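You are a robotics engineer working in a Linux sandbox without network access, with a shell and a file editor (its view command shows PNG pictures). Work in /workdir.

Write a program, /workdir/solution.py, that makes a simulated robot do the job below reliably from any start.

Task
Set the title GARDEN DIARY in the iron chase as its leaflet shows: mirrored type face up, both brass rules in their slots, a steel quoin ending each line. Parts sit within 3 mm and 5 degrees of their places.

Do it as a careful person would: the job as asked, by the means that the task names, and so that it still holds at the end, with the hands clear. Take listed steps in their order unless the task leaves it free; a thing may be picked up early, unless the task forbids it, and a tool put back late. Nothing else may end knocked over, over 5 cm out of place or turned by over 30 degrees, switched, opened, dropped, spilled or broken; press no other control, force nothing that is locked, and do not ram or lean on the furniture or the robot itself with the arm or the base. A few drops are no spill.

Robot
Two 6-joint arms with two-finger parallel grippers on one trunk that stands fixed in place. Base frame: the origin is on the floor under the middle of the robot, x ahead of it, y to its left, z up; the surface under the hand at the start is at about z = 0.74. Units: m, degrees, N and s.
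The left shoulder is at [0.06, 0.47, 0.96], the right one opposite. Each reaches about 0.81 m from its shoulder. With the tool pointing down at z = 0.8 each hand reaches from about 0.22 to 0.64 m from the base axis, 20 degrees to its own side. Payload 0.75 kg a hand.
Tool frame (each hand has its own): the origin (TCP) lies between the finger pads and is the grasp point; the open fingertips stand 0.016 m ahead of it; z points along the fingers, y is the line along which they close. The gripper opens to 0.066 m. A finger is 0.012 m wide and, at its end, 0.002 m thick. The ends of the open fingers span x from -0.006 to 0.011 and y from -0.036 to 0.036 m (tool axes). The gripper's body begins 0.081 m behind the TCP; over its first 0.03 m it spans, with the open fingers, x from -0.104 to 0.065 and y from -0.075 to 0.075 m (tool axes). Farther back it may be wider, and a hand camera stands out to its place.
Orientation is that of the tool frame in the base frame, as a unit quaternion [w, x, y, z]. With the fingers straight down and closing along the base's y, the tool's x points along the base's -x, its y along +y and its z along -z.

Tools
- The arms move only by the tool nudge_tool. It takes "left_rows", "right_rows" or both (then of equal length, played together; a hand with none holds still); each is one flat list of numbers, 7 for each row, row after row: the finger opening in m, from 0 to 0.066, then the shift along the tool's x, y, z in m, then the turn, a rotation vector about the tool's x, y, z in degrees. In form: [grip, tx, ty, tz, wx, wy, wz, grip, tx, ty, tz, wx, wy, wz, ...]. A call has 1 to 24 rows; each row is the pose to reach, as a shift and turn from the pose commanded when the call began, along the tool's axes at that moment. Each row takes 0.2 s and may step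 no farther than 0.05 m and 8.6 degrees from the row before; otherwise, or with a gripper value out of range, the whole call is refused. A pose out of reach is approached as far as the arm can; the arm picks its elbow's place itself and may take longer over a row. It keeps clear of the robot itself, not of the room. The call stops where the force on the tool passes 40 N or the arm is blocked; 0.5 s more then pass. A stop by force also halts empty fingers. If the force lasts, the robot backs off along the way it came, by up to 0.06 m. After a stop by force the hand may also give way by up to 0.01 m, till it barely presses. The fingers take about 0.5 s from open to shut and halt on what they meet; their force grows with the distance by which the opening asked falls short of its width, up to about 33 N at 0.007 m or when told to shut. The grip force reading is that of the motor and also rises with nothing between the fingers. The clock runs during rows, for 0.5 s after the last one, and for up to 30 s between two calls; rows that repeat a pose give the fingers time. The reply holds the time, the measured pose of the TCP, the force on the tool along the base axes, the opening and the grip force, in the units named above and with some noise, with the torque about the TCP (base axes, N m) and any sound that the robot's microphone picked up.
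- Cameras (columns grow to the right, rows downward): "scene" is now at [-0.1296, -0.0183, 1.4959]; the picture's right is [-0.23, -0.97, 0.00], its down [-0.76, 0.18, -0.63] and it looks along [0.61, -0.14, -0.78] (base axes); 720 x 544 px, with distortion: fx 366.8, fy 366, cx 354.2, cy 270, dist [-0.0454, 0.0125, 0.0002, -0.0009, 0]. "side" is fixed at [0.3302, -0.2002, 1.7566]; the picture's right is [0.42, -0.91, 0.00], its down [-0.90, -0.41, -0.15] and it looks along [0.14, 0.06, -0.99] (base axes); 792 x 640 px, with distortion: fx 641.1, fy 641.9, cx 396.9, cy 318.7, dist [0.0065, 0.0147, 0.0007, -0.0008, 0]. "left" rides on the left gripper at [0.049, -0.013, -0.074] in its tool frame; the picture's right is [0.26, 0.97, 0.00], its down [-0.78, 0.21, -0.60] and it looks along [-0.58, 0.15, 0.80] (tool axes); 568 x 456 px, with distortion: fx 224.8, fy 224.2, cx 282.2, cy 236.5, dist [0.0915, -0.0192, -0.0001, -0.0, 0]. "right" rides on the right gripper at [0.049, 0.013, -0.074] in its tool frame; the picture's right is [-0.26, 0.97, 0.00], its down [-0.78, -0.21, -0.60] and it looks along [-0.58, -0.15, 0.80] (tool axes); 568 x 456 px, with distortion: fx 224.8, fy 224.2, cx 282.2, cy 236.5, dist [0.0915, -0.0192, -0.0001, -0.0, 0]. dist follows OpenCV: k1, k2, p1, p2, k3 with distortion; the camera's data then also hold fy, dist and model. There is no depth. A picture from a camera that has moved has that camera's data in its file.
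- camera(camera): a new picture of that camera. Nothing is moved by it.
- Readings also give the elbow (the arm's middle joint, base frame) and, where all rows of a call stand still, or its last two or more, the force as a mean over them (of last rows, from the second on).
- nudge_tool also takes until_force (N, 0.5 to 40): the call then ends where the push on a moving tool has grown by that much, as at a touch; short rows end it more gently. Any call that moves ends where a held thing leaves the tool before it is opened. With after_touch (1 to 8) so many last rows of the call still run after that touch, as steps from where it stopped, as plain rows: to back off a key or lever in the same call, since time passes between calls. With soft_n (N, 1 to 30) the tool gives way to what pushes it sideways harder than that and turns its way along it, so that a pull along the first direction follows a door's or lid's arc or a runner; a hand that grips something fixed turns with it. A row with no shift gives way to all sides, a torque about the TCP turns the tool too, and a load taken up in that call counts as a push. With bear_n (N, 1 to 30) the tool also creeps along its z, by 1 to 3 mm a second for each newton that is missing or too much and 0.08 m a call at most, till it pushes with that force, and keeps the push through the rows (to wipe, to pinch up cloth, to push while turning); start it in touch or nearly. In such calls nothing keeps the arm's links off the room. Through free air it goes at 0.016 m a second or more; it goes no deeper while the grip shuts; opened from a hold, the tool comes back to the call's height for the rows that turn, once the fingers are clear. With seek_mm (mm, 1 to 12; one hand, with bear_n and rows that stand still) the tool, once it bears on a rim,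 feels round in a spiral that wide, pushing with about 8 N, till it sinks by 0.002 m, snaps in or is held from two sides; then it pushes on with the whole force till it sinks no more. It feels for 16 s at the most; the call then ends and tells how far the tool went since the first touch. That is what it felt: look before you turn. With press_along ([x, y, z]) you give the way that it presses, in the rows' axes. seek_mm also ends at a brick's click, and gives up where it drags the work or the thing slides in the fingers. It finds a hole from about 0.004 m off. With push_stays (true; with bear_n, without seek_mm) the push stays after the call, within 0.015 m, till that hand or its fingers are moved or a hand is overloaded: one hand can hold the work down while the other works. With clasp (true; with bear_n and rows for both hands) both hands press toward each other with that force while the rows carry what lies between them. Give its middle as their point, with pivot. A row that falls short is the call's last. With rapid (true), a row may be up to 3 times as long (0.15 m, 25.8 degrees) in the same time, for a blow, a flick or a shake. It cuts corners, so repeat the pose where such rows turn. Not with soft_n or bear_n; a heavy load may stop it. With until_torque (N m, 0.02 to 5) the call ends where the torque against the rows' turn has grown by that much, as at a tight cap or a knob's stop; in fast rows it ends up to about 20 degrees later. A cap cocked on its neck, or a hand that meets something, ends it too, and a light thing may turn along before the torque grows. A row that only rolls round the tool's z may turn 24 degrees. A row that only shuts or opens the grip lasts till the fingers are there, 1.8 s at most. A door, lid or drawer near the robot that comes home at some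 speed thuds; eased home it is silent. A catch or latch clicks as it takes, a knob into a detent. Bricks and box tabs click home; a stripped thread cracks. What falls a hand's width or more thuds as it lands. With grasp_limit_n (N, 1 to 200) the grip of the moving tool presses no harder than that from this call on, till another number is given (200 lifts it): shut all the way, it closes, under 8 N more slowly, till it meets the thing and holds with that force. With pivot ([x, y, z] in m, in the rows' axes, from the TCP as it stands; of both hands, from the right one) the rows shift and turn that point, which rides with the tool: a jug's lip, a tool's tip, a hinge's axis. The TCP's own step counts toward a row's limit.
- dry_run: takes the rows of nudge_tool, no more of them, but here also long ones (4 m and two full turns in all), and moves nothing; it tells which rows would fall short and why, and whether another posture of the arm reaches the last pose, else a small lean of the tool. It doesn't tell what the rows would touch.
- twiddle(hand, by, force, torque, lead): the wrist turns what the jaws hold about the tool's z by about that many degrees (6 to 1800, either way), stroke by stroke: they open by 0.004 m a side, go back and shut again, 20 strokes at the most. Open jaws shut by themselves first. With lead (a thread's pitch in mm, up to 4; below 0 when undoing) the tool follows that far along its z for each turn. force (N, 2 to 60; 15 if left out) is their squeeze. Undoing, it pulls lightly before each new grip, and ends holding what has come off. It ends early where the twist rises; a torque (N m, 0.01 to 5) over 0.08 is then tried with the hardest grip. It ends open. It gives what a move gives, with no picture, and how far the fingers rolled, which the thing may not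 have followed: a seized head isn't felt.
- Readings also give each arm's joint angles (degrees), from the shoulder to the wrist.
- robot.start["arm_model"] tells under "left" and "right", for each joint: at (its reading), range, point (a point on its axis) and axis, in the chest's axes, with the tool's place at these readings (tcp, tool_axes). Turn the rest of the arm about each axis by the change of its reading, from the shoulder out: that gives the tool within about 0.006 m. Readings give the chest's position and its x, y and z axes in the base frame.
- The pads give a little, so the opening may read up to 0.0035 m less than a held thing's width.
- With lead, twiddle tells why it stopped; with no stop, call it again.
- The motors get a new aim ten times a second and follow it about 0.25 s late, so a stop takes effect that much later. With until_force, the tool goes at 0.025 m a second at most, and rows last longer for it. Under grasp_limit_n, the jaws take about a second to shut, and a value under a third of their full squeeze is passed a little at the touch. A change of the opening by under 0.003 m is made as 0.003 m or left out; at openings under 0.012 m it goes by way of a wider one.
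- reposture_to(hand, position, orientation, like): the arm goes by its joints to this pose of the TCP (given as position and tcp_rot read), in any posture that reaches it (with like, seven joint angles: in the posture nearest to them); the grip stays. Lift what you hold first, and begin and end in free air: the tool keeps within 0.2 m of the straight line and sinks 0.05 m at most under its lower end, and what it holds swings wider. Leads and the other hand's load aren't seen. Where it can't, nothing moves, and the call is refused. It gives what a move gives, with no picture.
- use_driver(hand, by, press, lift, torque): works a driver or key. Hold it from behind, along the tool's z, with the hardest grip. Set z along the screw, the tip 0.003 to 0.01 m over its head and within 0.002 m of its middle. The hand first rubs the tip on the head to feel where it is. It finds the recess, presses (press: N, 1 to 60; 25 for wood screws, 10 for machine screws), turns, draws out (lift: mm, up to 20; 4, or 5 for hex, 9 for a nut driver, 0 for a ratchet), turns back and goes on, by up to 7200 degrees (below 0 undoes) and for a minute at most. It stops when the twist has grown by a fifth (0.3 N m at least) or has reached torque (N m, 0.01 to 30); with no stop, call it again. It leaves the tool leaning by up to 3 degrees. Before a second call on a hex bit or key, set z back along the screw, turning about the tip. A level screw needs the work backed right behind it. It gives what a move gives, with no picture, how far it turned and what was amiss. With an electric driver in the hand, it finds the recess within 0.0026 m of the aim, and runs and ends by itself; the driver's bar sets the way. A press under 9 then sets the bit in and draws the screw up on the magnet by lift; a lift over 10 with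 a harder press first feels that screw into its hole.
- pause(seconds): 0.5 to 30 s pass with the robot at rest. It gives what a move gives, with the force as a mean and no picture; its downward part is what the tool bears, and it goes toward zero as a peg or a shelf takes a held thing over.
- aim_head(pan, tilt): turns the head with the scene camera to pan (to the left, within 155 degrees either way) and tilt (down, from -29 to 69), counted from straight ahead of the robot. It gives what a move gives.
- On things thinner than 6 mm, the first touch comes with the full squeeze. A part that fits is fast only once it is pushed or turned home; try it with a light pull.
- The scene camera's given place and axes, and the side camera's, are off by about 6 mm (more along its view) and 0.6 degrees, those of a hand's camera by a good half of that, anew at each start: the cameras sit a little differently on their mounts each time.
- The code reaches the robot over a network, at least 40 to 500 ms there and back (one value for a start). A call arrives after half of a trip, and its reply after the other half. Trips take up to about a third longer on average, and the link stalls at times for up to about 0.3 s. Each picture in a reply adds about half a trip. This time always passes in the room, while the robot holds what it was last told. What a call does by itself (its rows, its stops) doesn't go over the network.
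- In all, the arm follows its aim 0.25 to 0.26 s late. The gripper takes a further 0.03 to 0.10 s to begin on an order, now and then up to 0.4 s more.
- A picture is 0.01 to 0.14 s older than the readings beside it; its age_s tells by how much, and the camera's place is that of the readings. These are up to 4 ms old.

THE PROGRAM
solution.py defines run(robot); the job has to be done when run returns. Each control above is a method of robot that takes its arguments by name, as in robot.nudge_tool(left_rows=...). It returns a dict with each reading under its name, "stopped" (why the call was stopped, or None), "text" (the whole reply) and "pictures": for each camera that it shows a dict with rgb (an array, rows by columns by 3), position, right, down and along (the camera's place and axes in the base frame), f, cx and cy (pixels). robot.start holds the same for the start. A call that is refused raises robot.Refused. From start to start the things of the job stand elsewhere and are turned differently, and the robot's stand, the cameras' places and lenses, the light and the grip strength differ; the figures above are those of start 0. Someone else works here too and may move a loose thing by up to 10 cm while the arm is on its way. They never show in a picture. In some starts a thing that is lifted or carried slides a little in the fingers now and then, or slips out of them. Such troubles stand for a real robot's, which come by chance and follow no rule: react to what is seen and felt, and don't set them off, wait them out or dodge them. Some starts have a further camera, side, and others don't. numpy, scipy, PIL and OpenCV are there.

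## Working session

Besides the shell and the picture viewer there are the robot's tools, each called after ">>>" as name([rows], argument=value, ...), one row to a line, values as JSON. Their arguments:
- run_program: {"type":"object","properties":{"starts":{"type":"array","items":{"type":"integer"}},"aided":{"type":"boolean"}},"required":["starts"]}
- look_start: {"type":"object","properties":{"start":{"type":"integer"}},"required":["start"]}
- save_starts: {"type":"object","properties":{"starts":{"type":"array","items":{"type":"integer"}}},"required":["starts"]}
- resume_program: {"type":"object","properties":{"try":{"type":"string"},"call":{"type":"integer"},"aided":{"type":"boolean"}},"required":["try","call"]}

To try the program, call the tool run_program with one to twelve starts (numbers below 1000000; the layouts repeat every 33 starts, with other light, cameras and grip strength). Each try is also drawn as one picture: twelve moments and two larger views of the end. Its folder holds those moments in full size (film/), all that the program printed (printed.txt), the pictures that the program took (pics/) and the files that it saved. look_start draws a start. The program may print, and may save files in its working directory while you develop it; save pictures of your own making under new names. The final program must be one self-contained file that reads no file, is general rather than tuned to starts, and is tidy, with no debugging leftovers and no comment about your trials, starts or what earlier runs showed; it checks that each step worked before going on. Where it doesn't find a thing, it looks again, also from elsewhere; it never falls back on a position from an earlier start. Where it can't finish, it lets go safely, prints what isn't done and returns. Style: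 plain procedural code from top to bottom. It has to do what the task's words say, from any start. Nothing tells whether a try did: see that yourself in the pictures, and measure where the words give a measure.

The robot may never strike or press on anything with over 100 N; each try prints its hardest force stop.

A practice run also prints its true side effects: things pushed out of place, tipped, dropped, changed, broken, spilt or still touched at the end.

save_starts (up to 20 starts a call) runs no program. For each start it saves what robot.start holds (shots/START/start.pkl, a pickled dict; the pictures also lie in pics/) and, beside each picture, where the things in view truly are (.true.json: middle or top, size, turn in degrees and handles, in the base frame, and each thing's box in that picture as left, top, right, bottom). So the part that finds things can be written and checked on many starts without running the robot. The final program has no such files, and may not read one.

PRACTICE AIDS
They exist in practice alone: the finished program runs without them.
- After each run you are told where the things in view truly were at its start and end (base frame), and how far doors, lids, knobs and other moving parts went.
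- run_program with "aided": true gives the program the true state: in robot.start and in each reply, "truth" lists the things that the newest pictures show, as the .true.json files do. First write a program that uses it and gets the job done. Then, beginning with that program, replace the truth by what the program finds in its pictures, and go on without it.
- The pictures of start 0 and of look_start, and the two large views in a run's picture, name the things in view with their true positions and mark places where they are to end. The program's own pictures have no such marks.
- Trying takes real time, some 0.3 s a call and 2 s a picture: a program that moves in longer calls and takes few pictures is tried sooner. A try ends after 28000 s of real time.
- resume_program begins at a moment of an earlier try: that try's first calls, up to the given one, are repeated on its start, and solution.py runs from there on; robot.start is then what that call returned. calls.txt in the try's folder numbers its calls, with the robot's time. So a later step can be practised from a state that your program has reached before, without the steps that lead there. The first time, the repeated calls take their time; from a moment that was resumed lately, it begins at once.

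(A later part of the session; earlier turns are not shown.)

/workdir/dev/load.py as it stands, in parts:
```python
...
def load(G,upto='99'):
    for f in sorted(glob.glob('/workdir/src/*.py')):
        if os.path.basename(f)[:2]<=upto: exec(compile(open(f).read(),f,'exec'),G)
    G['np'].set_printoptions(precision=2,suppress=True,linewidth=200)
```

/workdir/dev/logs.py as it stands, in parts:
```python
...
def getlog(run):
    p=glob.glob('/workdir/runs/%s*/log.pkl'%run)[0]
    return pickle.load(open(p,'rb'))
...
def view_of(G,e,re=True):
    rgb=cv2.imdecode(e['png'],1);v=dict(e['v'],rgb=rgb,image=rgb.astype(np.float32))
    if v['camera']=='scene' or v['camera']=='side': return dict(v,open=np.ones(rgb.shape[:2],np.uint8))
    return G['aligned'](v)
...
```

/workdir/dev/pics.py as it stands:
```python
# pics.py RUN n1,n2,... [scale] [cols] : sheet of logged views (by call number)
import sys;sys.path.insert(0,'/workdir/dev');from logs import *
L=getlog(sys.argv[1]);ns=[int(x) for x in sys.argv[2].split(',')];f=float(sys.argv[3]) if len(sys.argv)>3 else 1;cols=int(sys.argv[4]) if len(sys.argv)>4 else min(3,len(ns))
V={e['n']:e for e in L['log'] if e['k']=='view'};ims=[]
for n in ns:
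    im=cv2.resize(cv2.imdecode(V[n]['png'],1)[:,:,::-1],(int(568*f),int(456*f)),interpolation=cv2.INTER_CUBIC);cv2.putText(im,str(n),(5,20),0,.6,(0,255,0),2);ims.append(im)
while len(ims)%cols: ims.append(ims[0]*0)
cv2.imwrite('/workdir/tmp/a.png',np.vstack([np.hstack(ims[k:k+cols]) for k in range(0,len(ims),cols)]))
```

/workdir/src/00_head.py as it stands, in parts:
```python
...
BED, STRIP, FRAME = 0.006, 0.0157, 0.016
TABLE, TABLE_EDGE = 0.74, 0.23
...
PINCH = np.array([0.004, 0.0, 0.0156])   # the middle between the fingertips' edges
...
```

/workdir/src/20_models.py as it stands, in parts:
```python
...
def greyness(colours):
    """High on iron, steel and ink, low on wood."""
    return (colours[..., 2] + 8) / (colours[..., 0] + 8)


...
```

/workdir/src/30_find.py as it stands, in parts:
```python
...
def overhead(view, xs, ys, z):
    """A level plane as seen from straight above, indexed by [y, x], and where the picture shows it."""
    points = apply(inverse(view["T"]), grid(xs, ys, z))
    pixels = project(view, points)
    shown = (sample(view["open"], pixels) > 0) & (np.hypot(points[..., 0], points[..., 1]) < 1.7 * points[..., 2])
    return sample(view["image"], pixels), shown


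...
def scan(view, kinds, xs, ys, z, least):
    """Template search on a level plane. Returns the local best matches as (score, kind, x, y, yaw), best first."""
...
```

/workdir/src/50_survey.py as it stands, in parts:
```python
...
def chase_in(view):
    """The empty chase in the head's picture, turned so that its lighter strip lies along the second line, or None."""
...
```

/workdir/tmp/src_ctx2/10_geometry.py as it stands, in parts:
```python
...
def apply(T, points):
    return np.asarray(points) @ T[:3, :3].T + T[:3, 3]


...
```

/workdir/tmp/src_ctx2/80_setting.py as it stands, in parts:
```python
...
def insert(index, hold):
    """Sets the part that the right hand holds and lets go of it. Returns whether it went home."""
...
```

```bash
cd /workdir && export OPENBLAS_NUM_THREADS=1
for r in 132 133 136; do python dev/tr.py 021_start$r 50 66 mf | grep -v "fit [A-Zl0-9]" | cut -c1-150 | tail -n +4 | head -22; echo; done
```

```text
52   mv r 5 [ 543 -160  873] err [ 3.4 -3.6  2.6] [ 0.2  0.1 -0.8] gap 66.0
53 VIEW right
    fit chase 0.93 645 [ 8.5  3.2  0.8  0.  -0.1  0.2]
53 < chase True (536.8,-150.3,740.8|-8.8 ln0.1)
    fit chase 0.93 644 [ 0.  -0.   0.   0.  -0.1  0. ]
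53 < chase True (536.8,-150.3,740.8|-8.8 ln0.1)
53 < find_chase None
54   mv r 5 [ 445 -164  782] err [-0.9  1.   0.8] [ 0.1 -0.4  0.8] gap 30.0
55 VIEW right
    fit chase 0.59 279 [-0.5 -0.4  1.  -0.6 -0.2  0.2]
55 < chase False (536.8,-150.3,740.8|-8.8 ln0.1)
56   mv r 5 [ 552 -158  874] err [-0.8 -1.7 -1.7] [ 0.2  0.6 -0.4] gap 30.0
57 VIEW right
    fit chase 0.94 585 [-0.3 -0.2  0.2 -0.  -0.2  0. ]
57 < chase True (536.5,-150.5,741.0|-8.8 ln0.2)
    fit chase 0.94 585 [-0.   0.   0.  -0.  -0.2 -0. ]
57 < chase True (536.5,-150.5,741.0|-8.8 ln0.2)
57 < find_chase None
58   mv r 5 [ 444 -164  782] err [-0.4  0.7 -3.2] [-0.2 -0.3  0.5] gap 30.0
59 VIEW right
    fit chase 0.60 277 [-0.2 -0.1  0.7 -0.6 -0.2  0.2]
59 < chase False (536.5,-150.5,741.0|-8.8 ln0.2)

    fit chase 0.84 559 [-0.  -0.   0.   0.2  0.1  0. ]
50 < chase True (638.2,-182.2,742.8|7.7 ln0.2)
50 < find_chase None
51   mv r 5 [ 546 -167  784] err [ 0.3  0.3 -1.5] [-0.3  0.1  0.2] gap 30.0
52 VIEW right
    fit chase 0.61 194 [-0.4 -0.5  0.4  0.1 -0.3 -0. ]
52 < chase False (638.2,-182.2,742.8|7.7 ln0.2)
53   mv r 5 [ 609 -207  869] err [-0.1 -1.9  1.6] [ 0.3 -0.1 -0.3] gap 30.0
54 VIEW right
    fit chase 0.83 553 [ 0.2  0.2 -0.1  0.2  0.1 -0. ]
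54 < chase True (638.3,-181.9,742.7|7.7 ln0.2)
    fit chase 0.83 553 [ 0.  -0.  -0.   0.2  0.1  0. ]
54 < chase True (638.3,-181.9,742.7|7.7 ln0.2)
54 < find_chase None
55   mv r 5 [ 546 -167  784] err [-0.7  1.  -1.7] [-0.2 -0.3  0.3] gap 30.0
56 VIEW right
    fit chase 0.62 192 [-0.5 -0.6  0.4  0.2 -0.3 -0. ]
56 < chase False (638.3,-181.9,742.7|7.7 ln0.2)
57   mv r 5 [ 609 -207  869] err [-0.4 -1.4  1.4] [ 0.2  0.2 -0.5] gap 30.0
58 VIEW right
    fit chase 0.85 568 [-0.3 -0.2 -0.1  0.2  0.1  0. ]
58 < chase True (638.0,-182.2,742.6|7.7 ln0.2)

    fit chase 0.94 587 [ 0.   0.  -0.   0.1  0.1  0. ]
50 < chase True (505.0,-154.3,741.2|-0.7 ln0.1)
50 < find_chase None
51   mv r 5 [ 416 -181  782] err [1.6 1.6 0.5] [ 0.1 -0.5  0.5] gap 30.0
52 VIEW right
    fit chase 0.58 299 [ 0.   0.1  0.6 -0.6  0.2  0.2]
52 < chase False (505.0,-154.3,741.2|-0.7 ln0.1)
53   mv r 5 [ 521 -154  872] err [-1.2 -2.3 -1.2] [-0.2  0.5 -0.3] gap 30.0
54 VIEW right
    fit chase 0.95 595 [-0.   0.1  0.1  0.1  0.2  0. ]
54 < chase True (505.0,-154.2,741.3|-0.6 ln0.2)
    fit chase 0.95 595 [ 0.   0.  -0.   0.1  0.2  0. ]
54 < chase True (505.0,-154.2,741.3|-0.6 ln0.2)
54 < find_chase None
55   mv r 5 [ 416 -181  783] err [ 1.   1.1 -2. ] [ 0.1 -0.4  0.3] gap 30.0
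56 VIEW right
    fit chase 0.58 293 [-0.2 -0.2  0.7 -0.6  0.2  0.2]
56 < chase False (505.0,-154.2,741.3|-0.6 ln0.2)
57   mv r 5 [ 521 -154  872] err [-0.3 -1.2 -0.5] [ 0.3  0.3 -0.4] gap 30.0
58 VIEW right
    fit chase 0.95 590 [-0.3 -0.2 -0.1  0.1  0.1 -0. ]
58 < chase True (504.7,-154.4,741.2|-0.7 ln0.1)
```

```bash
cd /workdir && export OPENBLAS_NUM_THREADS=1 && python dev/ag.py 021_start132 55 2 1
```

```text
(no output)
```

View /workdir/tmp/a.png

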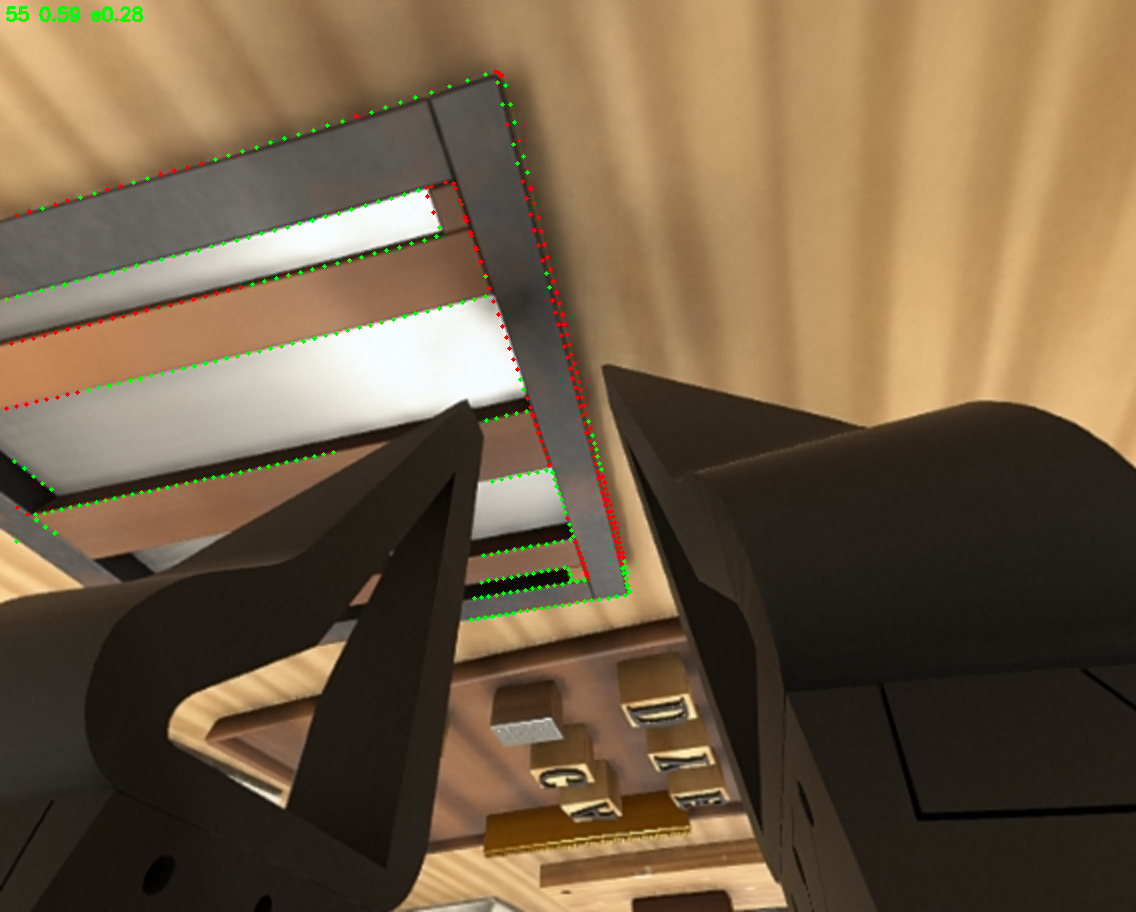

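```bash
cd /workdir && export OPENBLAS_NUM_THREADS=1 && python dev/tr.py 021_start135 50 68 m | cut -c1-130 | grep -v "VIEW\|find_chase"; echo; python dev/tr.py 021_start144 58 80 m | cut -c1-130| grep -v "VIEW\|find_chase";  echo; python dev/tr.py 021_start164 50 80 m | cut -c1-130| grep -v "VIEW\|find_chase"
```

```text
50   mv r 1 [ 544 -116  744] err [11.3 -7.6  7.1] [ 0.3 -1.3 -0.4] gap 15.1
51   mv r 1 [ 510 -112  743] err [ 22.6 -17.4   9.2] [ 0.8 -1.9 -1.8] gap 15.0
52   mv r 1 [ 476 -104  741] err [ 30.9 -25.5  11.5] [ 0.5 -2.1 -3.6] gap 14.9
53   mv r 1 [443 -98 739] err [ 36.7 -28.7  13.4] [ 0.9 -2.1 -5.2] gap 15.0
54   mv r 1 [412 -96 737] err [ 42.7 -28.2  16. ] [ 1.5 -2.2 -6.2] gap 14.9
55   mv r 1 [382 -97 735] err [ 47.3 -26.8  18.8] [ 2.2 -2.6 -6.4] gap 14.9
56   mv r 1 [ 357 -100  732] err [ 60.6 -26.2  22.3] [ 2.5 -3.6 -6.8] gap 14.9
57 STOP stopped in row 14 (right hand): the arm was blocked; the commanded pose is now the measured one
57   mv r 1 [ 333 -102  730] err [ 70.6 -25.3  24.2] [ 3.1 -4.  -7.3] gap 14.9
58   mv r 1 [ 404 -127  754] err [0. 0. 0.] [-0.1 -0.1 -0.2] gap 14.9
59   mv r 0 [ 404 -128  754] err [0. 0. 0.] [0. 0. 0.] gap 23.8
61   mv r 5 [ 503 -117  879] err [-0.7  0.2  8.3] [ 0.3 -0.4  0. ] gap 23.8
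62 < chase True (498.1,-118.7,743.0|-14.4 ln0.8)
62 < chase True (498.1,-118.7,743.0|-14.4 ln0.8)
63   mv r 5 [ 405 -123  784] err [0.2 0.9 1.4] [ 0.1 -0.1  0.5] gap 29.8
64 < chase False (498.1,-118.7,743.0|-14.4 ln0.8)
65   mv r 5 [ 508 -124  878] err [ 0.9 -1.3 -0.6] [-0.   0.3 -0.4] gap 29.8
66 < chase True (498.1,-119.1,743.3|-14.4 ln0.8)
66 < chase True (498.1,-119.1,743.3|-14.4 ln0.8)
67   mv r 5 [ 405 -124  784] err [-0.   0.8  0.2] [ 0.  -0.3  0.5] gap 29.8
68 < chase False (498.1,-119.1,743.3|-14.4 ln0.8)

58 < chase True (580.8,-144.5,743.5|160.0 ln0.2)
58 < chase True (580.8,-144.5,743.5|160.0 ln0.2)
59   mv r 5 [ 488 -140  784] err [-1.5  2.2 -3.5] [-0.   0.1  0.4] gap 30.0
60 < chase False (580.8,-144.5,743.5|160.0 ln0.2)
61   mv r 5 [ 577 -158  875] err [ 2.2 -0.7  2.1] [-0.  -0.3 -0.5] gap 30.0
62 < chase True (580.9,-144.2,743.3|160.0 ln0.3)
62 < chase True (580.9,-144.2,743.3|160.0 ln0.3)
63   mv r 5 [ 488 -140  784] err [-2.9  0.6  0.7] [-0.3  0.   0.5] gap 30.0
64 < chase True (577.6,-144.1,744.9|160.1 ln0.4)
65   mv r 1 [ 485 -140  745] err [ 0.6 -0.4  5.4] [-0.1 -0.1 -0.3] gap 29.7
66   mv r 0 [ 488 -141  750] err [0. 0. 0.] [0. 0. 0.] gap 13.8
67   mv r 1 [ 465 -146  744] err [12.8 -2.9  5.6] [ 0.8 -1.5  0.9] gap 14.4
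68   mv r 1 [ 433 -149  745] err [ 18.9 -11.9   5.5] [ 0.8 -1.7 -0.3] gap 14.4
69   mv r 1 [ 404 -146  745] err [ 25.1 -16.    5.1] [ 0.6 -1.8 -1.3] gap 14.4
70   mv r 1 [ 376 -147  745] err [ 26.8 -16.7   4.7] [ 0.6 -1.7 -2.8] gap 14.4
71   mv r 1 [ 351 -150  745] err [ 24.8 -15.1   4.1] [ 0.8 -1.4 -3.3] gap 14.1
72   mv r 1 [ 352 -151  745] err [ 23.4 -14.3   4. ] [ 0.6 -1.3 -3.1] gap 14.1
73   mv r 1 [ 375 -165  749] err [ 0.2  0.1 -0.1] [-0. -0. -0.] gap 14.1
74   mv r 0 [ 373 -164  749] err [0. 0. 0.] [0. 0. 0.] gap 23.7

50   mv r 1 [ 368 -132  742] err [ 27.8 -18.2   5. ] [ 0.5 -1.3 -2.8] gap 14.2
51   mv r 1 [ 345 -129  743] err [ 27.  -16.4   5. ] [ 0.5 -1.3 -3.3] gap 14.2
52   mv r 1 [ 324 -128  743] err [ 28.5 -14.4   5.1] [ 0.5 -1.4 -3.3] gap 14.0
53   mv r 1 [ 301 -127  743] err [ 30.2 -13.2   5. ] [ 0.7 -1.4 -3.4] gap 14.2
54   mv r 1 [ 278 -126  743] err [ 31.4 -13.2   4.9] [ 0.7 -1.5 -3.2] gap 14.2
55   mv r 1 [ 276 -126  743] err [ 27.8 -10.9   5.1] [ 0.6 -1.3 -3.5] gap 14.0
56   mv r 1 [ 304 -137  748] err [ 0. -0.  0.] [-0. -0. -0.] gap 14.0
57   mv r 0 [ 304 -137  748] err [0. 0. 0.] [0. 0. 0.] gap 23.9
58   mv r 5 [ 424 -119  873] err [-0.5 -1.  -1.4] [ 0.   0.2 -0.4] gap 23.9
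59 < chase False (396.5,-138.3,741.7|16.5 ln0.5)
59 < chase True (399.0,-151.0,740.7|13.1 ln0.4)
59 < chase True (399.0,-151.0,740.7|13.1 ln0.4)
59 < draw_chase_near None
59 > set_part 0
59 > fetch G
59 > search G 1
59 < search None
59 > pick left G(524.5,65.4,744.0|-91.6 ln0.0) ln10
60   mv r 5 [ 356 -380  864] err [ 0.3 -0.7  0.4] [ 0.  -0.3 -0.2] gap 23.9
62   mv l 5 [525  65 792] err [ 3.1  0.6 -1.9] [ 0.1 -0.1  0.3] gap 41.9
64   mv l 1 [524  65 783] err [0.5 0.3 1.5] [0.1 0.1 0.2] gap 41.9
65   mv l 7 [524  65 759] err [-0.8  0.5  0.7] [ 0.3 -0.  -0. ] gap 41.9
65 < settle True
66   mv l 0 [523  66 759] err [0. 0. 0.] [0. 0. 0.] gap 23.6
66 < pick (-0.0,-7.4,28.6|-90.0 ln170.0)
66 > put_down left G
69   mv l 5 [275 -14 784] err [-0.2  0.8  0.6] [-0.1 -0.1 -0.1] gap 23.6
70   mv l 1 [275 -14 748] err [ 0.7 -3.7  8.8] [-0.6 -0.2 -0.3] gap 23.6
71   mv l 0 [276 -18 751] err [0. 0. 0.] [0. 0. 0.] gap 40.5
72   mv l 1 [276 -18 808] err [1.4 0.9 0. ] [ 0.2 -0.1  0.4] gap 40.5
72 < put_down True
72 > search G 1
72 < search None
72 > search G 1
72 < search None
72 > pick right G(275.8,-18.8,740.0|179.7 ln0.0) ln0 plain
73   mv l 5 [336 300 904] err [ 0.1  2.2 -0. ] [0.1 0.  0.2] gap 40.5
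75   mv r 5 [276 -19 788] err [-1.3  1.9 -0.9] [-0.1 -0.2  0.7] gap 50.0
77   mv r 1 [275 -21 775] err [ 1.5  0.2 -1.1] [-0.2  0.3 -0.3] gap 50.0
78   mv r 7 [275 -21 751] err [ 1.3 -1.9 -0.6] [-0.2 -0.  -0.3] gap 50.0
79   mv r 7 [275 -21 751] err [0.3 0.  0.7] [ 0.   0.4 -0. ] gap 50.0
79 < settle True
80   mv r 0 [276 -22 751] err [0. 0. 0.] [0. 0. 0.] gap 31.0
80 < pick (3.6,0.0,29.5|0.0 ln179.6)
80 < fetch (3.6,0.0,29.5|0.0 ln179.6)
80 > insert 0 (3.6,0.0,29.5|0.0 ln179.6)
```

```bash
cd /workdir && export OPENBLAS_NUM_THREADS=1 && python dev/tr.py 021_start154 0 20 f | cut -c1-130; python - <<'P'
import sys;sys.path.insert(0,'/workdir/dev');from load import *;load(globals());from logs import *
L=getlog('021_start154');V=[e for e in L['log'] if e['k']=='view']
v=view_of(globals(),V[0]);cv2.imwrite('tmp/a.png',v['rgb'][:,:,::-1])
for e in V:
    view=view_of(globals(),e)
    print([(round(float(m[0]),2),round(m[2],3),round(m[3],3),m[4]) for m in scan(view, ["chase"], np.arange(0.25, 0.8, 0.005), np.arange(-0.55, 0.35, 0.005), TABLE + FRAME, 0.3)[:3]],chase_in(view) is not None)
    table, shown = overhead(view, np.arange(0.25, 0.6, 0.005), np.arange(-0.5, 0.3, 0.005), TABLE)
    wood = greyness(cv2.blur(view["image"], (3, 3))) < 1.45 * np.percentile(greyness(table[shown]), 30)
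    print('  trays',[(round(float(m[0]),2),round(float(m[2]),3),round(float(m[3]),3)) for m in scan(dict(view, open=wood.astype(np.uint8)), ["tray"], np.arange(0.15, 0.9, 0.008),np.arange(-0.8, 0.5, 0.008), TABLE + 0.008, 0.3)[:3]])
P
```

```text
4 VIEW scene
    fit chase 0.22 134 [ 1.5 -2.6 -3.5  0.1 -0.1  2.1]
    fit chase 0.10 61 [-5.  -9.9 -0.3 -0.1 -0.   4.4]
6 VIEW scene
    fit chase 0.22 131 [ 0.8 -1.6 -3.8  0.2 -0.1  1.9]
    fit chase 0.08 52 [-6.7 -7.  -0.2 -0.1 -0.   5.6]
8 VIEW scene
    fit chase 0.22 128 [-2.5 -3.7 -3.3  0.1 -0.   1.4]
    fit chase 0.08 51 [-5.4  0.2 -1.6  0.  -0.2  3.6]
10 VIEW scene
    fit chase 0.20 126 [ 0.3 -5.  -3.4  0.2 -0.1  2.2]
12 VIEW scene
    fit chase 0.23 137 [-3.  -2.9 -4.2  0.2 -0.1  2.2]
    fit chase 0.08 51 [-6.4  1.1 -1.8  0.  -0.2  3.6]
[(0.56, np.float64(0.66), np.float64(-0.14), np.float64(99.0)), (0.43, np.float64(0.52), np.float64(-0.165), np.float64(102.0)), (0.39, np.float64(0.57), np.float64(0.145), np.float64(102.0))] False
  trays [(0.73, 0.534, 0.128), (0.73, 0.566, -0.384), (0.4, 0.846, -0.52)]
[(0.57, np.float64(0.66), np.float64(-0.14), np.float64(99.0)), (0.43, np.float64(0.52), np.float64(-0.165), np.float64(102.0)), (0.38, np.float64(0.57), np.float64(0.145), np.float64(102.0))] False
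  trays [(0.72, 0.566, -0.384), (0.72, 0.534, 0.128), (0.38, 0.846, -0.52)]
[(0.58, np.float64(0.655), np.float64(-0.135), np.float64(99.0)), (0.41, np.float64(0.515), np.float64(-0.16), np.float64(99.0)), (0.39, np.float64(0.57), np.float64(0.145), np.float64(102.0))] False
  trays [(0.73, 0.526, 0.128), (0.73, 0.566, -0.384), (0.4, 0.846, -0.52)]
[(0.56, np.float64(0.66), np.float64(-0.14), np.float64(99.0)), (0.37, np.float64(0.575), np.float64(0.145), np.float64(102.0)), (0.35, np.float64(0.55), np.float64(-0.465), np.float64(174.0))] False
  trays [(0.74, 0.534, 0.128), (0.71, 0.566, -0.384), (0.38, 0.846, -0.528)]
[(0.58, np.float64(0.655), np.float64(-0.135), np.float64(99.0)), (0.43, np.float64(0.515), np.float64(-0.16), np.float64(99.0)), (0.38, np.float64(0.57), np.float64(0.145), np.float64(102.0))] False
  trays [(0.73, 0.526, 0.128), (0.73, 0.566, -0.384), (0.4, 0.838, -0.52)]
```

View /workdir/tmp/a.png

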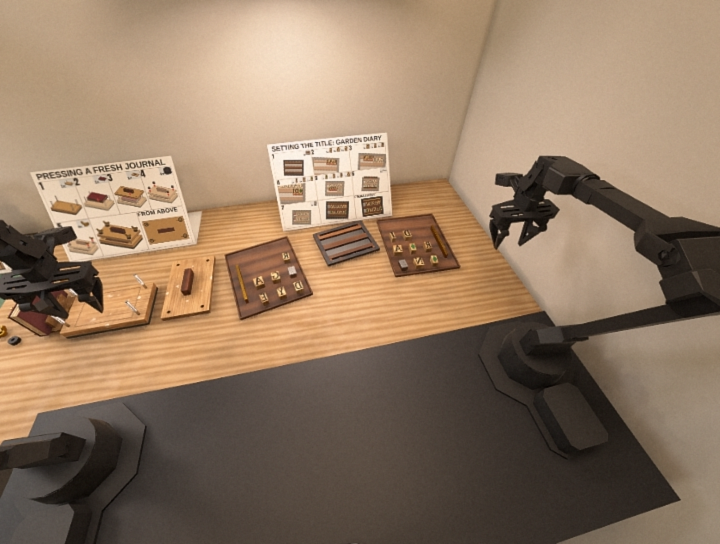

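```bash
cd /workdir && export OPENBLAS_NUM_THREADS=1 && cat > tmp/dr.py <<'P'
import sys;sys.path.insert(0,'/workdir/dev');from load import *;load(globals());from logs import *
np.set_printoptions(precision=0)
for run in sys.argv[1:]:
    L=getlog(run)['log'];i=[k for k,e in enumerate(L) if e.get('name')=='draw_chase_near'];C={e['n']:e for e in L if e['k']=='call'}
    rows=[]
    for e in L[i[0]:i[1] if len(i)>1 else None]:
        if e['k']=='move' and e['targets'] and e['kw'].get('dwell') and len(e['targets'])==1:
            t=e['targets'][-1];rows.append('lag%s F%s g%.0f'%((apply(e['T'],PINCH)-apply(t,PINCH))*1000,np.array(C[e['n']]['r']['right_force']),C[e['n']]['r']['right_gripper_force']))
    print(run,' | '.join(rows[:5]))
P
python tmp/dr.py 020_start99 020_start100 020_start101 020_start103 020_start104 014_start9 021_start134 021_start135 021_start144 021_start150 021_start164 2>&1 | cut -c1-260; grep -A3 "truly, at the end" runs/020_start99/printed.txt | head -3
```

```text
020_start99 lag[ 3.  1. -2.] F[14. 10. -3.] g32 | lag[ 4.  1. -2.] F[12.  6. -1.] g33 | lag[ 3. -1. -3.] F[13.  7. -5.] g33 | lag[-2. -2. -2.] F[ 1. -0. -8.] g32
020_start100 lag[ 5. -3. -1.] F[16. 10. -3.] g17 | lag[10. -6.  2.] F[16.  9. -8.] g17 | lag[13. -7.  5.] F[15.  7. -5.] g17 | lag[ 6. -1.  6.] F[ 1. -0.  1.] g0 | lag[ 9. -3.  1.] F[16.  8. -7.] g18
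020_start101 lag[ 9. -6. -1.] F[16. 11. -1.] g14 | lag[ 18. -14.  -0.] F[15.  6. -2.] g14 | lag[ 19. -18.   0.] F[10. -0.  0.] g14 | lag[ 21. -18.   1.] F[14.  2. -6.] g14 | lag[ 22. -19.   2.] F[ 4. -9.  0.] g13
020_start103 lag[ 4.  1. -1.] F[15.  9. -8.] g20 | lag[6. 0. 1.] F[14.  8. -7.] g19 | lag[7. 3. 4.] F[10.  7. -6.] g19 | lag[5. 4. 4.] F[10.  6. -4.] g20
020_start104 lag[10. -6. -1.] F[15.  7. -3.] g16 | lag[ 17. -17.   0.] F[13.  2. -2.] g15 | lag[ 24. -24.   1.] F[14. -1. -5.] g15 | lag[ 22. -21.   1.] F[11. -1. -6.] g15 | lag[ 22. -20.   1.] F[13.  1. -8.] g15
014_start9 lag[ 5. -1. -2.] F[10.  7. -4.] g32 | lag[ 8. -5. -2.] F[12.  7. -4.] g33 | lag[ 9. -8. -3.] F[12.  5. -5.] g33
021_start134 lag[12. -2.  6.] F[15.  9. -5.] g33 | lag[18. -9.  6.] F[13.  4. -6.] g32 | lag[ 24. -15.   6.] F[14.  3. -4.] g33 | lag[ 26. -16.   6.] F[14.  1. -4.] g33 | lag[ 26. -14.   6.] F[12. -1. -3.] g33
021_start135 lag[11. -8.  7.] F[19.  9. -4.] g26 | lag[ 23. -17.   9.] F[17.  4. -4.] g26 | lag[ 31. -25.  12.] F[17.  2. -2.] g26 | lag[ 37. -29.  13.] F[12. -3.  0.] g26 | lag[ 43. -28.  16.] F[16. -3.  4.] g26
021_start144 lag[13. -3.  6.] F[16.  9. -3.] g22 | lag[ 19. -12.   5.] F[12.  2. -2.] g22 | lag[ 25. -16.   5.] F[16.  2.  0.] g22 | lag[ 27. -17.   5.] F[13. -1. -1.] g22 | lag[ 25. -15.   4.] F[13. -0.  1.] g22
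021_start150 lag[12.  1.  6.] F[16. 10.  0.] g33 | lag[18. -4.  6.] F[16.  8. -0.] g33 | lag[21. -7.  6.] F[14.  4.  0.] g33 | lag[24. -9.  5.] F[15.  3.  0.] g32 | lag[23. -8.  5.] F[14.  2. -1.] g33
021_start164 lag[16. -5.  6.] F[14.  6. -4.] g24 | lag[ 25. -15.   6.] F[15.  2. -1.] g24 | lag[ 28. -19.   6.] F[12. -1. -1.] g24 | lag[ 28. -18.   5.] F[12. -1. -0.] g24 | lag[ 27. -16.   5.] F[11. -2. -0.] g24
```

```bash
cd /workdir && export OPENBLAS_NUM_THREADS=1 && python dev/tr.py 021_start134 0 700 | grep -E "set_part|STOP|check_seat" | awk '{printf "%s ", $0} NR%4==0{print ""}' | cut -c1-200; python dev/tr.py 021_start134 150 215 m | cut -c1-130 | grep -v search | tail -62
```

```text
53 > set_part 0 80 < check_seat True 80 < set_part None 80 > set_part 1 
96 < check_seat True 96 < set_part None 96 > set_part 2 119 < check_seat True 
119 < set_part None 119 > set_part 3 142 < check_seat True 142 < set_part None 
142 > set_part 4 174 < check_seat True 174 < set_part None 174 > set_part 5 
249 < check_seat False 249 < set_part None 249 > set_part 6 263 < check_seat True 
263 < set_part None 263 > set_part 7 300 < check_seat True 300 < set_part None 
300 > set_part 8 329 < check_seat True 329 < set_part None 329 > set_part 9 
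353 < check_seat True 353 < set_part None 353 > set_part 10 404 < check_seat True 
404 < set_part None 404 > set_part 11 433 < check_seat True 433 < set_part None 
433 > set_part 12 447 < check_seat True 447 < set_part None 447 > set_part 13 
466 < check_seat True 466 < set_part None 466 > set_part 14 502 < check_seat True 
502 < set_part None 502 > set_part 15 609 STOP stopped in row 5 (right hand): the held thing left the tool; the commanded pose is now the measured one 
174 > set_part 5
174 > fetch N
174 > pick right N(501.0,-361.6,744.0|-91.4 ln0.0) ln0 plain
175   mv r 5 [ 501 -362  792] err [-1.9 -2.7  1.7] [-0.1 -0.1  0.3] gap 49.8
176 VIEW right
177   mv r 1 [ 502 -362  781] err [ 0.2 -0.2  0.5] [ 0.  -0.1 -0.4] gap 49.8
178   mv r 7 [ 502 -362  757] err [-0.1  1.   0.5] [ 0.3 -0.1 -0.2] gap 49.8
178 < settle True
179   mv r 0 [ 502 -361  758] err [0. 0. 0.] [0. 0. 0.] gap 30.8
179 < pick (3.1,0.0,29.3|0.0 ln179.7)
179 < fetch (3.1,0.0,29.3|0.0 ln179.7)
179 > insert 5 (3.1,0.0,29.3|0.0 ln179.7)
180   mv r 5 [433 -90 796] err [-1.4  3.9 -1.9] [-0.2  0.1  0. ] gap 30.8
181 VIEW right
181 < held [0.  0.  0.3 0.  0.6 0. ]
181 < chase True (401.5,-136.6,742.8|-94.8 ln0.7)
182   mv r 7 [433 -89 778] err [-1.5  2.6  1.3] [-0.1 -0.   0.2] gap 30.8
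183   mv r 7 [433 -89 778] err [ 4.2 -2.9  2.8] [-0.1  0.  -0.3] gap 30.8
184   mv r 7 [433 -89 778] err [ 0.9 -1.3  3. ] [ 0.  -0.3 -0.1] gap 30.8
185   mv r 7 [433 -89 778] err [-0.4  3.   2.3] [ 0.2 -0.3  0.3] gap 30.9
186   mv r 7 [433 -89 778] err [ 0.  -1.2  2.3] [ 0.1  0.2 -0.4] gap 30.9
186 < settle False
187   mv r 5 [433 -89 796] err [-0.7 -1.1 -7.7] [-0.4  0.3  0. ] gap 30.9
188 VIEW right
188 < held [-0.4  0.   1.3  0.  -0.6  0. ]
188 < chase True (401.5,-136.7,743.0|-94.9 ln0.7)
189   mv r 7 [433 -90 777] err [ 2.3 -0.6  3.8] [ 0.3 -0.3 -0.3] gap 30.9
190   mv r 7 [433 -90 777] err [-2.2  1.8  3.5] [ 0.3 -0.1  0.3] gap 30.9
191   mv r 7 [433 -90 777] err [1.2 2.1 1.3] [ 0.2 -0.6 -0.1] gap 31.1
192   mv r 7 [433 -90 777] err [ 2.6 -1.8  0.5] [-0.1  0.2 -0. ] gap 30.9
193   mv r 7 [433 -90 777] err [-3.1 -0.2 -0.2] [-0.2  0.3  0.3] gap 30.9
193 < settle False
194   mv r 5 [433 -90 795] err [ 0.9 -3.4 -8.5] [-0.1  0.3 -0.2] gap 30.9
195 VIEW right
195 < held [ 0.9  0.   2.   0.  -0.2  0. ]
195 < chase True (401.3,-136.5,742.8|-94.9 ln0.7)
196   mv r 7 [433 -89 775] err [-1.2  2.1  2.6] [-0.  -0.3  0.1] gap 30.9
197   mv r 7 [433 -89 775] err [1.2 0.4 2.6] [ 0.2  0.1 -0.2] gap 30.9
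198   mv r 7 [433 -89 775] err [-0.2  0.7  2.4] [-0.  -0.3  0.1] gap 30.9
199   mv r 7 [433 -89 775] err [1.6 0.9 1.9] [ 0.3  0.2 -0. ] gap 30.9
200   mv r 7 [433 -89 775] err [ 0.1 -1.2  1.9] [-0.3 -0.1  0. ] gap 30.9
200 < settle True
201   mv r 6 [433 -92 756] err [ 3.2  8.7 12.9] [ 1.9 -1.3  0.6] gap 30.9
202   mv r 5 [433 -89 793] err [-2.5 -1.5 -8.5] [-0.4  0.4 -0.2] gap 30.9
203 VIEW right
203 < held [ 1.2  0.   6.8  0.  -1.2  0. ]
203 < chase True (401.5,-136.4,743.0|-94.9 ln0.8)
204   mv r 7 [434 -88 769] err [ 1.3 -1.6  2.4] [-0.   0.  -0.2] gap 30.9
205   mv r 7 [434 -88 769] err [-0.2  1.5  2.2] [ 0.1 -0.1  0.2] gap 30.9
206   mv r 7 [434 -88 769] err [ 1.4 -1.9  2.1] [ 0.1 -0.1 -0. ] gap 30.9
207   mv r 7 [434 -88 769] err [-2.2  4.2  2.1] [ 0.2 -0.1  0.2] gap 30.9
208   mv r 7 [434 -88 769] err [ 0.8 -0.2  1.6] [ 0.2 -0.2  0.1] gap 30.9
208 < settle True
209   mv r 6 [433 -91 750] err [ 6.4  9.3 18.7] [ 1.7 -1.3  0.6] gap 30.9
210   mv r 5 [434 -88 787] err [-1.5 -1.4 -8.9] [-0.5  0.3  0. ] gap 30.9
211 VIEW right
211 < held [0.6 0.  0.5 0.  0.7 0. ]
211 < chase True (401.2,-136.4,743.0|-94.9 ln0.7)
212   mv r 7 [434 -87 768] err [ 0.6 -0.1  2. ] [-0.1  0.2 -0.1] gap 30.9
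213   mv r 7 [434 -87 768] err [-1.9 -0.5  1.8] [-0.1 -0.   0.2] gap 30.9
214   mv r 7 [434 -87 768] err [ 3.2 -0.2  1.9] [ 0.4 -0.2 -0.2] gap 30.9
215   mv r 7 [434 -87 768] err [0.6 0.8 1.3] [ 0.1 -0.4  0.2] gap 31.0
```

```bash
cd /workdir && export OPENBLAS_NUM_THREADS=1 && python dev/pics.py 021_start134 163,174,181,188,203,249 0.9 3; python dev/tr.py 021_start134 160 174 m | cut -c1-130 | grep -v search
```

```text
160   mv r 7 [270  -2 756] err [ 1.  -1.4  0.2] [-0.   0.2 -0.3] gap 49.8
160 < settle True
161   mv r 0 [271  -4 755] err [0. 0. 0.] [0. 0. 0.] gap 30.8
161 < pick (2.7,0.0,29.0|0.0 ln179.8)
161 < fetch (2.7,0.0,29.0|0.0 ln179.8)
161 > insert 4 (2.7,0.0,29.0|0.0 ln179.8)
164   mv r 5 [ 431 -111  796] err [ 2.5 -0.2  0.6] [ 0.1 -0.3 -0.1] gap 30.8
165 VIEW right
165 < held [ 0.2  0.   1.4  0.  -0.3  0. ]
165 < chase True (401.4,-136.7,742.8|-95.0 ln0.7)
166   mv r 7 [ 431 -111  777] err [-1.6 -0.3 -0.7] [-0.2  0.5 -0.1] gap 30.8
167   mv r 7 [ 431 -111  777] err [1.8 1.2 0.9] [ 0.  -0.4  0.3] gap 30.8
168   mv r 7 [ 431 -111  777] err [ 0.6  1.7 -1. ] [ 0.2  0.2 -0.2] gap 30.8
169   mv r 7 [ 431 -111  777] err [ 0.  -1.4 -0.8] [-0.3  0.1 -0.1] gap 30.8
170   mv r 7 [ 431 -111  777] err [-0.3  0.1 -0.4] [ 0.4 -0.1  0.1] gap 30.8
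170 < settle True
171   mv r 6 [ 431 -115  758] err [0.  0.2 4.4] [ 0.1 -0.2 -0.1] gap 30.8
172   mv r 0 [ 430 -115  760] err [0. 0. 0.] [0. 0. 0.] gap 40.8
173   mv r 1 [ 431 -115  801] err [-1.3 -0.6  0.7] [-0.2  0.  -0.3] gap 40.8
173 < insert True
174 VIEW right
174 < chase True (401.4,-136.8,742.6|-94.9 ln0.5)
174 < check_seat True
174 < set_part None
174 > set_part 5
174 > fetch N
174 > pick right N(501.0,-361.6,744.0|-91.4 ln0.0) ln0 plainTraceback (most recent call last):
  File "/workdir/dev/pics.py", line 6, in <module>
    im=cv2.resize(cv2.imdecode(V[n]['png'],1)[:,:,::-1],(int(568*f),int(456*f)),interpolation=cv2.INTER_CUBIC);cv2.putText(im,str(n),(5,20),0,.6,(0,255,0),2);ims.append(im)
                               ~^^^
KeyError: 163
```

```bash
cd /workdir && export OPENBLAS_NUM_THREADS=1 && python dev/pics.py 021_start134 165,174,181,188,203,249 0.9 3
```

```text
(no output)
```

View /workdir/tmp/a.png

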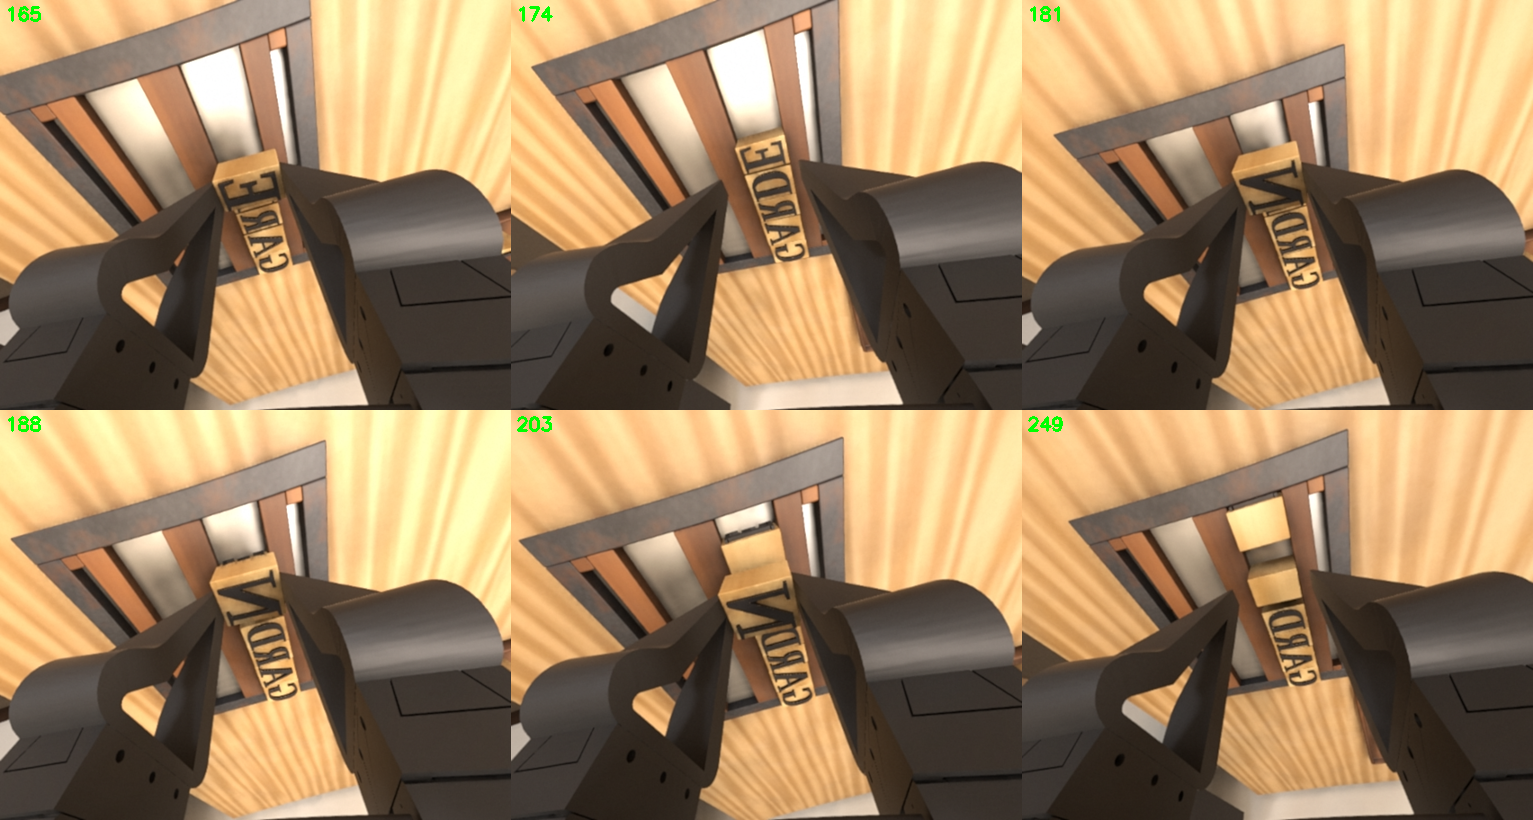

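```bash
cd /workdir && export OPENBLAS_NUM_THREADS=1
python dev/tr.py 021_start150 280 410 | grep -v "search\|VIEW" | cut -c1-140 | head -40; python dev/tr.py 021_start150 376 396 m | grep -v "search" | cut -c1-140
```

```text
384 STOP stopped in row 10 (right hand): the force on the tool passed its limit at 40 N (the readings are from after the stop); the commande
392 STOP stopped in row 11 (right hand): the force on the tool passed its limit at 40 N (the readings are from after the stop); the commande
393 STOP stopped in row 9 (right hand): the arm was blocked; the commanded pose is now the measured one
406 STOP stopped in row 7 (right hand): the arm was blocked (hand on something outside); the commanded pose is now the measured one
376 VIEW right
378   mv r 5 [ 356 -380  864] err [-0.4  0.8 -2.3] [ 0.4 -0.2 -0.5] gap 65.7
379   mv l 5 [534 297 871] err [-1.3  0.3 -1.7] [-0.   0.4  0.3] gap 66.0
380 VIEW left
381   mv l 5 [291 286 871] err [2.3 1.1 0.3] [-0.2 -0.5  0.1] gap 66.0
382 VIEW left
383   mv l 5 [336 300 904] err [-1.7  0.4 -1.3] [-0.   0.2 -0.1] gap 66.0
384 STOP stopped in row 10 (right hand): the force on the tool passed its limit at 40 N (the readings are from after the stop); the commande
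384   mv r 5 [ 407 -618  879] err [-13.4  60.7  -5.7] [0.7 0.6 5.2] gap 65.7
386   mv r 5 [ 382 -267  879] err [-0.9 -3.   2. ] [-0.9 -0.8  0.3] gap 65.7
387 VIEW right
388   mv r 5 [ 356 -380  864] err [-0.1  1.6  1.1] [ 0.2 -0.3 -0.4] gap 65.7
389   mv l 5 [501  48 865] err [-4.7  0.1 -2.4] [ 0.5 -0.  -1. ] gap 66.0
390 VIEW left
391   mv l 5 [336 300 904] err [ 0.6 -2.6  1.2] [-0.6 -0.3  0.1] gap 66.0
392 STOP stopped in row 11 (right hand): the force on the tool passed its limit at 40 N (the readings are from after the stop); the commande
392   mv r 5 [ 529 -615  879] err [-41.4  58.5  -7.9] [0.6 1.  3.6] gap 65.7
393 STOP stopped in row 9 (right hand): the arm was blocked; the commanded pose is now the measured one
393   mv r 5 [ 283 -623  879] err [75.9 64.8  5.9] [ 0.3 -2.6 20.1] gap 65.7
394   mv r 5 [ 356 -380  864] err [ 0.4 -1.8  2.8] [-0.7 -0.6  0.6] gap 65.7
395   mv l 5 [292  11 871] err [-0.2 -3.8 -2.2] [0.  0.  0.1] gap 66.0
396 VIEW left
```

```bash
cd /workdir && export OPENBLAS_NUM_THREADS=1 && python dev/tr.py 021_start164 395 470 m | grep -v "search" | cut -c1-140 | head -50
```

```text
396   mv r 7 [384 -90 759] err [ 1.1  0.5 -0.1] [ 0.   0.2 -0.3] gap 7.6
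397   mv r 0 [385 -88 761] err [0. 0. 0.] [0. 0. 0.] gap 17.6
398   mv r 1 [384 -90 802] err [1.9 1.5 2.9] [ 0.3 -0.3  0.1] gap 17.6
398 < insert True
399   mv r 5 [ 363 -131  833] err [1.3 0.3 1.6] [ 0.4 -0.1  0. ] gap 66.1
400 VIEW right
400 < chase True (398.5,-151.1,740.6|13.2 ln0.2)
400 < check_seat True
400 < set_part None
400 > set_part 14
400 > fetch rule
400 > pick left rule(542.6,172.4,744.0|-176.7 ln0.0) ln0
401   mv r 5 [ 356 -380  864] err [0.1 1.5 1.7] [ 0.3  0.  -0.4] gap 66.1
403   mv l 5 [568 174 827] err [ 0.6 -0.  -1. ] [ 0.4  0.2 -0.1] gap 25.9
404 VIEW left
405   mv l 1 [541 170 781] err [-1.1 -1.  -0.6] [-0.3  0.2 -0. ] gap 25.9
406   mv l 7 [541 170 757] err [-3.1  1.  -4.5] [0.5 0.6 0.4] gap 25.9
407   mv l 7 [541 170 757] err [ 1.7 -0.8  2.1] [-0.1 -0.2 -0.1] gap 25.9
408   mv l 7 [541 170 757] err [-0.2  1.1 -1.1] [0.  0.2 0.4] gap 25.9
408 < settle True
409   mv l 0 [541 171 755] err [0. 0. 0.] [0. 0. 0.] gap 7.6
409 < pick (4.1,0.0,27.7|0.0 ln179.8)
409 > put_down left rule
410   mv l 5 [275  15 782] err [-1.1  2.  -1.3] [ 0.  -0.1 -0.3] gap 7.6
411   mv l 1 [275  15 746] err [ 1.4 -3.8  7.8] [-0.6 -0.4  0.1] gap 7.6
412   mv l 0 [276  11 750] err [0. 0. 0.] [0. 0. 0.] gap 23.6
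413   mv l 1 [276  11 808] err [ 1.4 -0.1  3.1] [-0.4 -0.2 -0. ] gap 23.6
413 < put_down True
413 > pick right rule(276.4,11.1,740.0|-89.9 ln0.0) ln0 plain
414   mv l 5 [336 300 904] err [1.  0.2 0.9] [-0.6 -0.2  0. ] gap 23.6
415   mv r 5 [276  36 823] err [-1.  -1.3 -0.4] [-0.4 -0.3  0.6] gap 25.9
416 VIEW right
417   mv r 1 [276   9 775] err [1.5 1.  1.1] [-0.2 -0.   0. ] gap 25.9
418   mv r 7 [276   9 751] err [ 1.1  0.  -0.8] [-0.1  0.  -0.1] gap 25.9
418 < settle True
419   mv r 0 [277   9 750] err [0. 0. 0.] [0. 0. 0.] gap 7.6
419 < pick (4.0,0.0,28.0|0.0 ln179.9)
419 < fetch (4.0,0.0,28.0|0.0 ln179.9)
419 > insert 14 (4.0,0.0,28.0|0.0 ln179.9)
421   mv r 5 [ 380 -220  795] err [-2.9 -1.1 -4.2] [0.1 0.3 0. ] gap 7.6
422 VIEW right
422 < held [ 0.9  0.  -1.1  0.  -0.7  0. ]
422 < chase True (398.7,-151.0,740.9|13.1 ln0.6)
423   mv r 7 [ 409 -213  778] err [ 0.4 -0.5  0.4] [-0.1 -0.  -0.4] gap 7.6
423 < settle True
425   mv r 7 [ 412 -212  758] err [2.7 1.3 5.4] [ 0.5 -0.8  0.2] gap 7.6
426   mv r 0 [ 413 -208  763] err [0. 0. 0.] [0. 0. 0.] gap 17.6
427   mv r 1 [ 412 -212  801] err [-0.3  3.1  1.5] [ 0.4 -0.3  0.3] gap 17.6
427 < insert True
428   mv r 5 [ 391 -252  834] err [-1.2  1.   2.3] [ 0.5 -0.1  0.3] gap 66.1
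```

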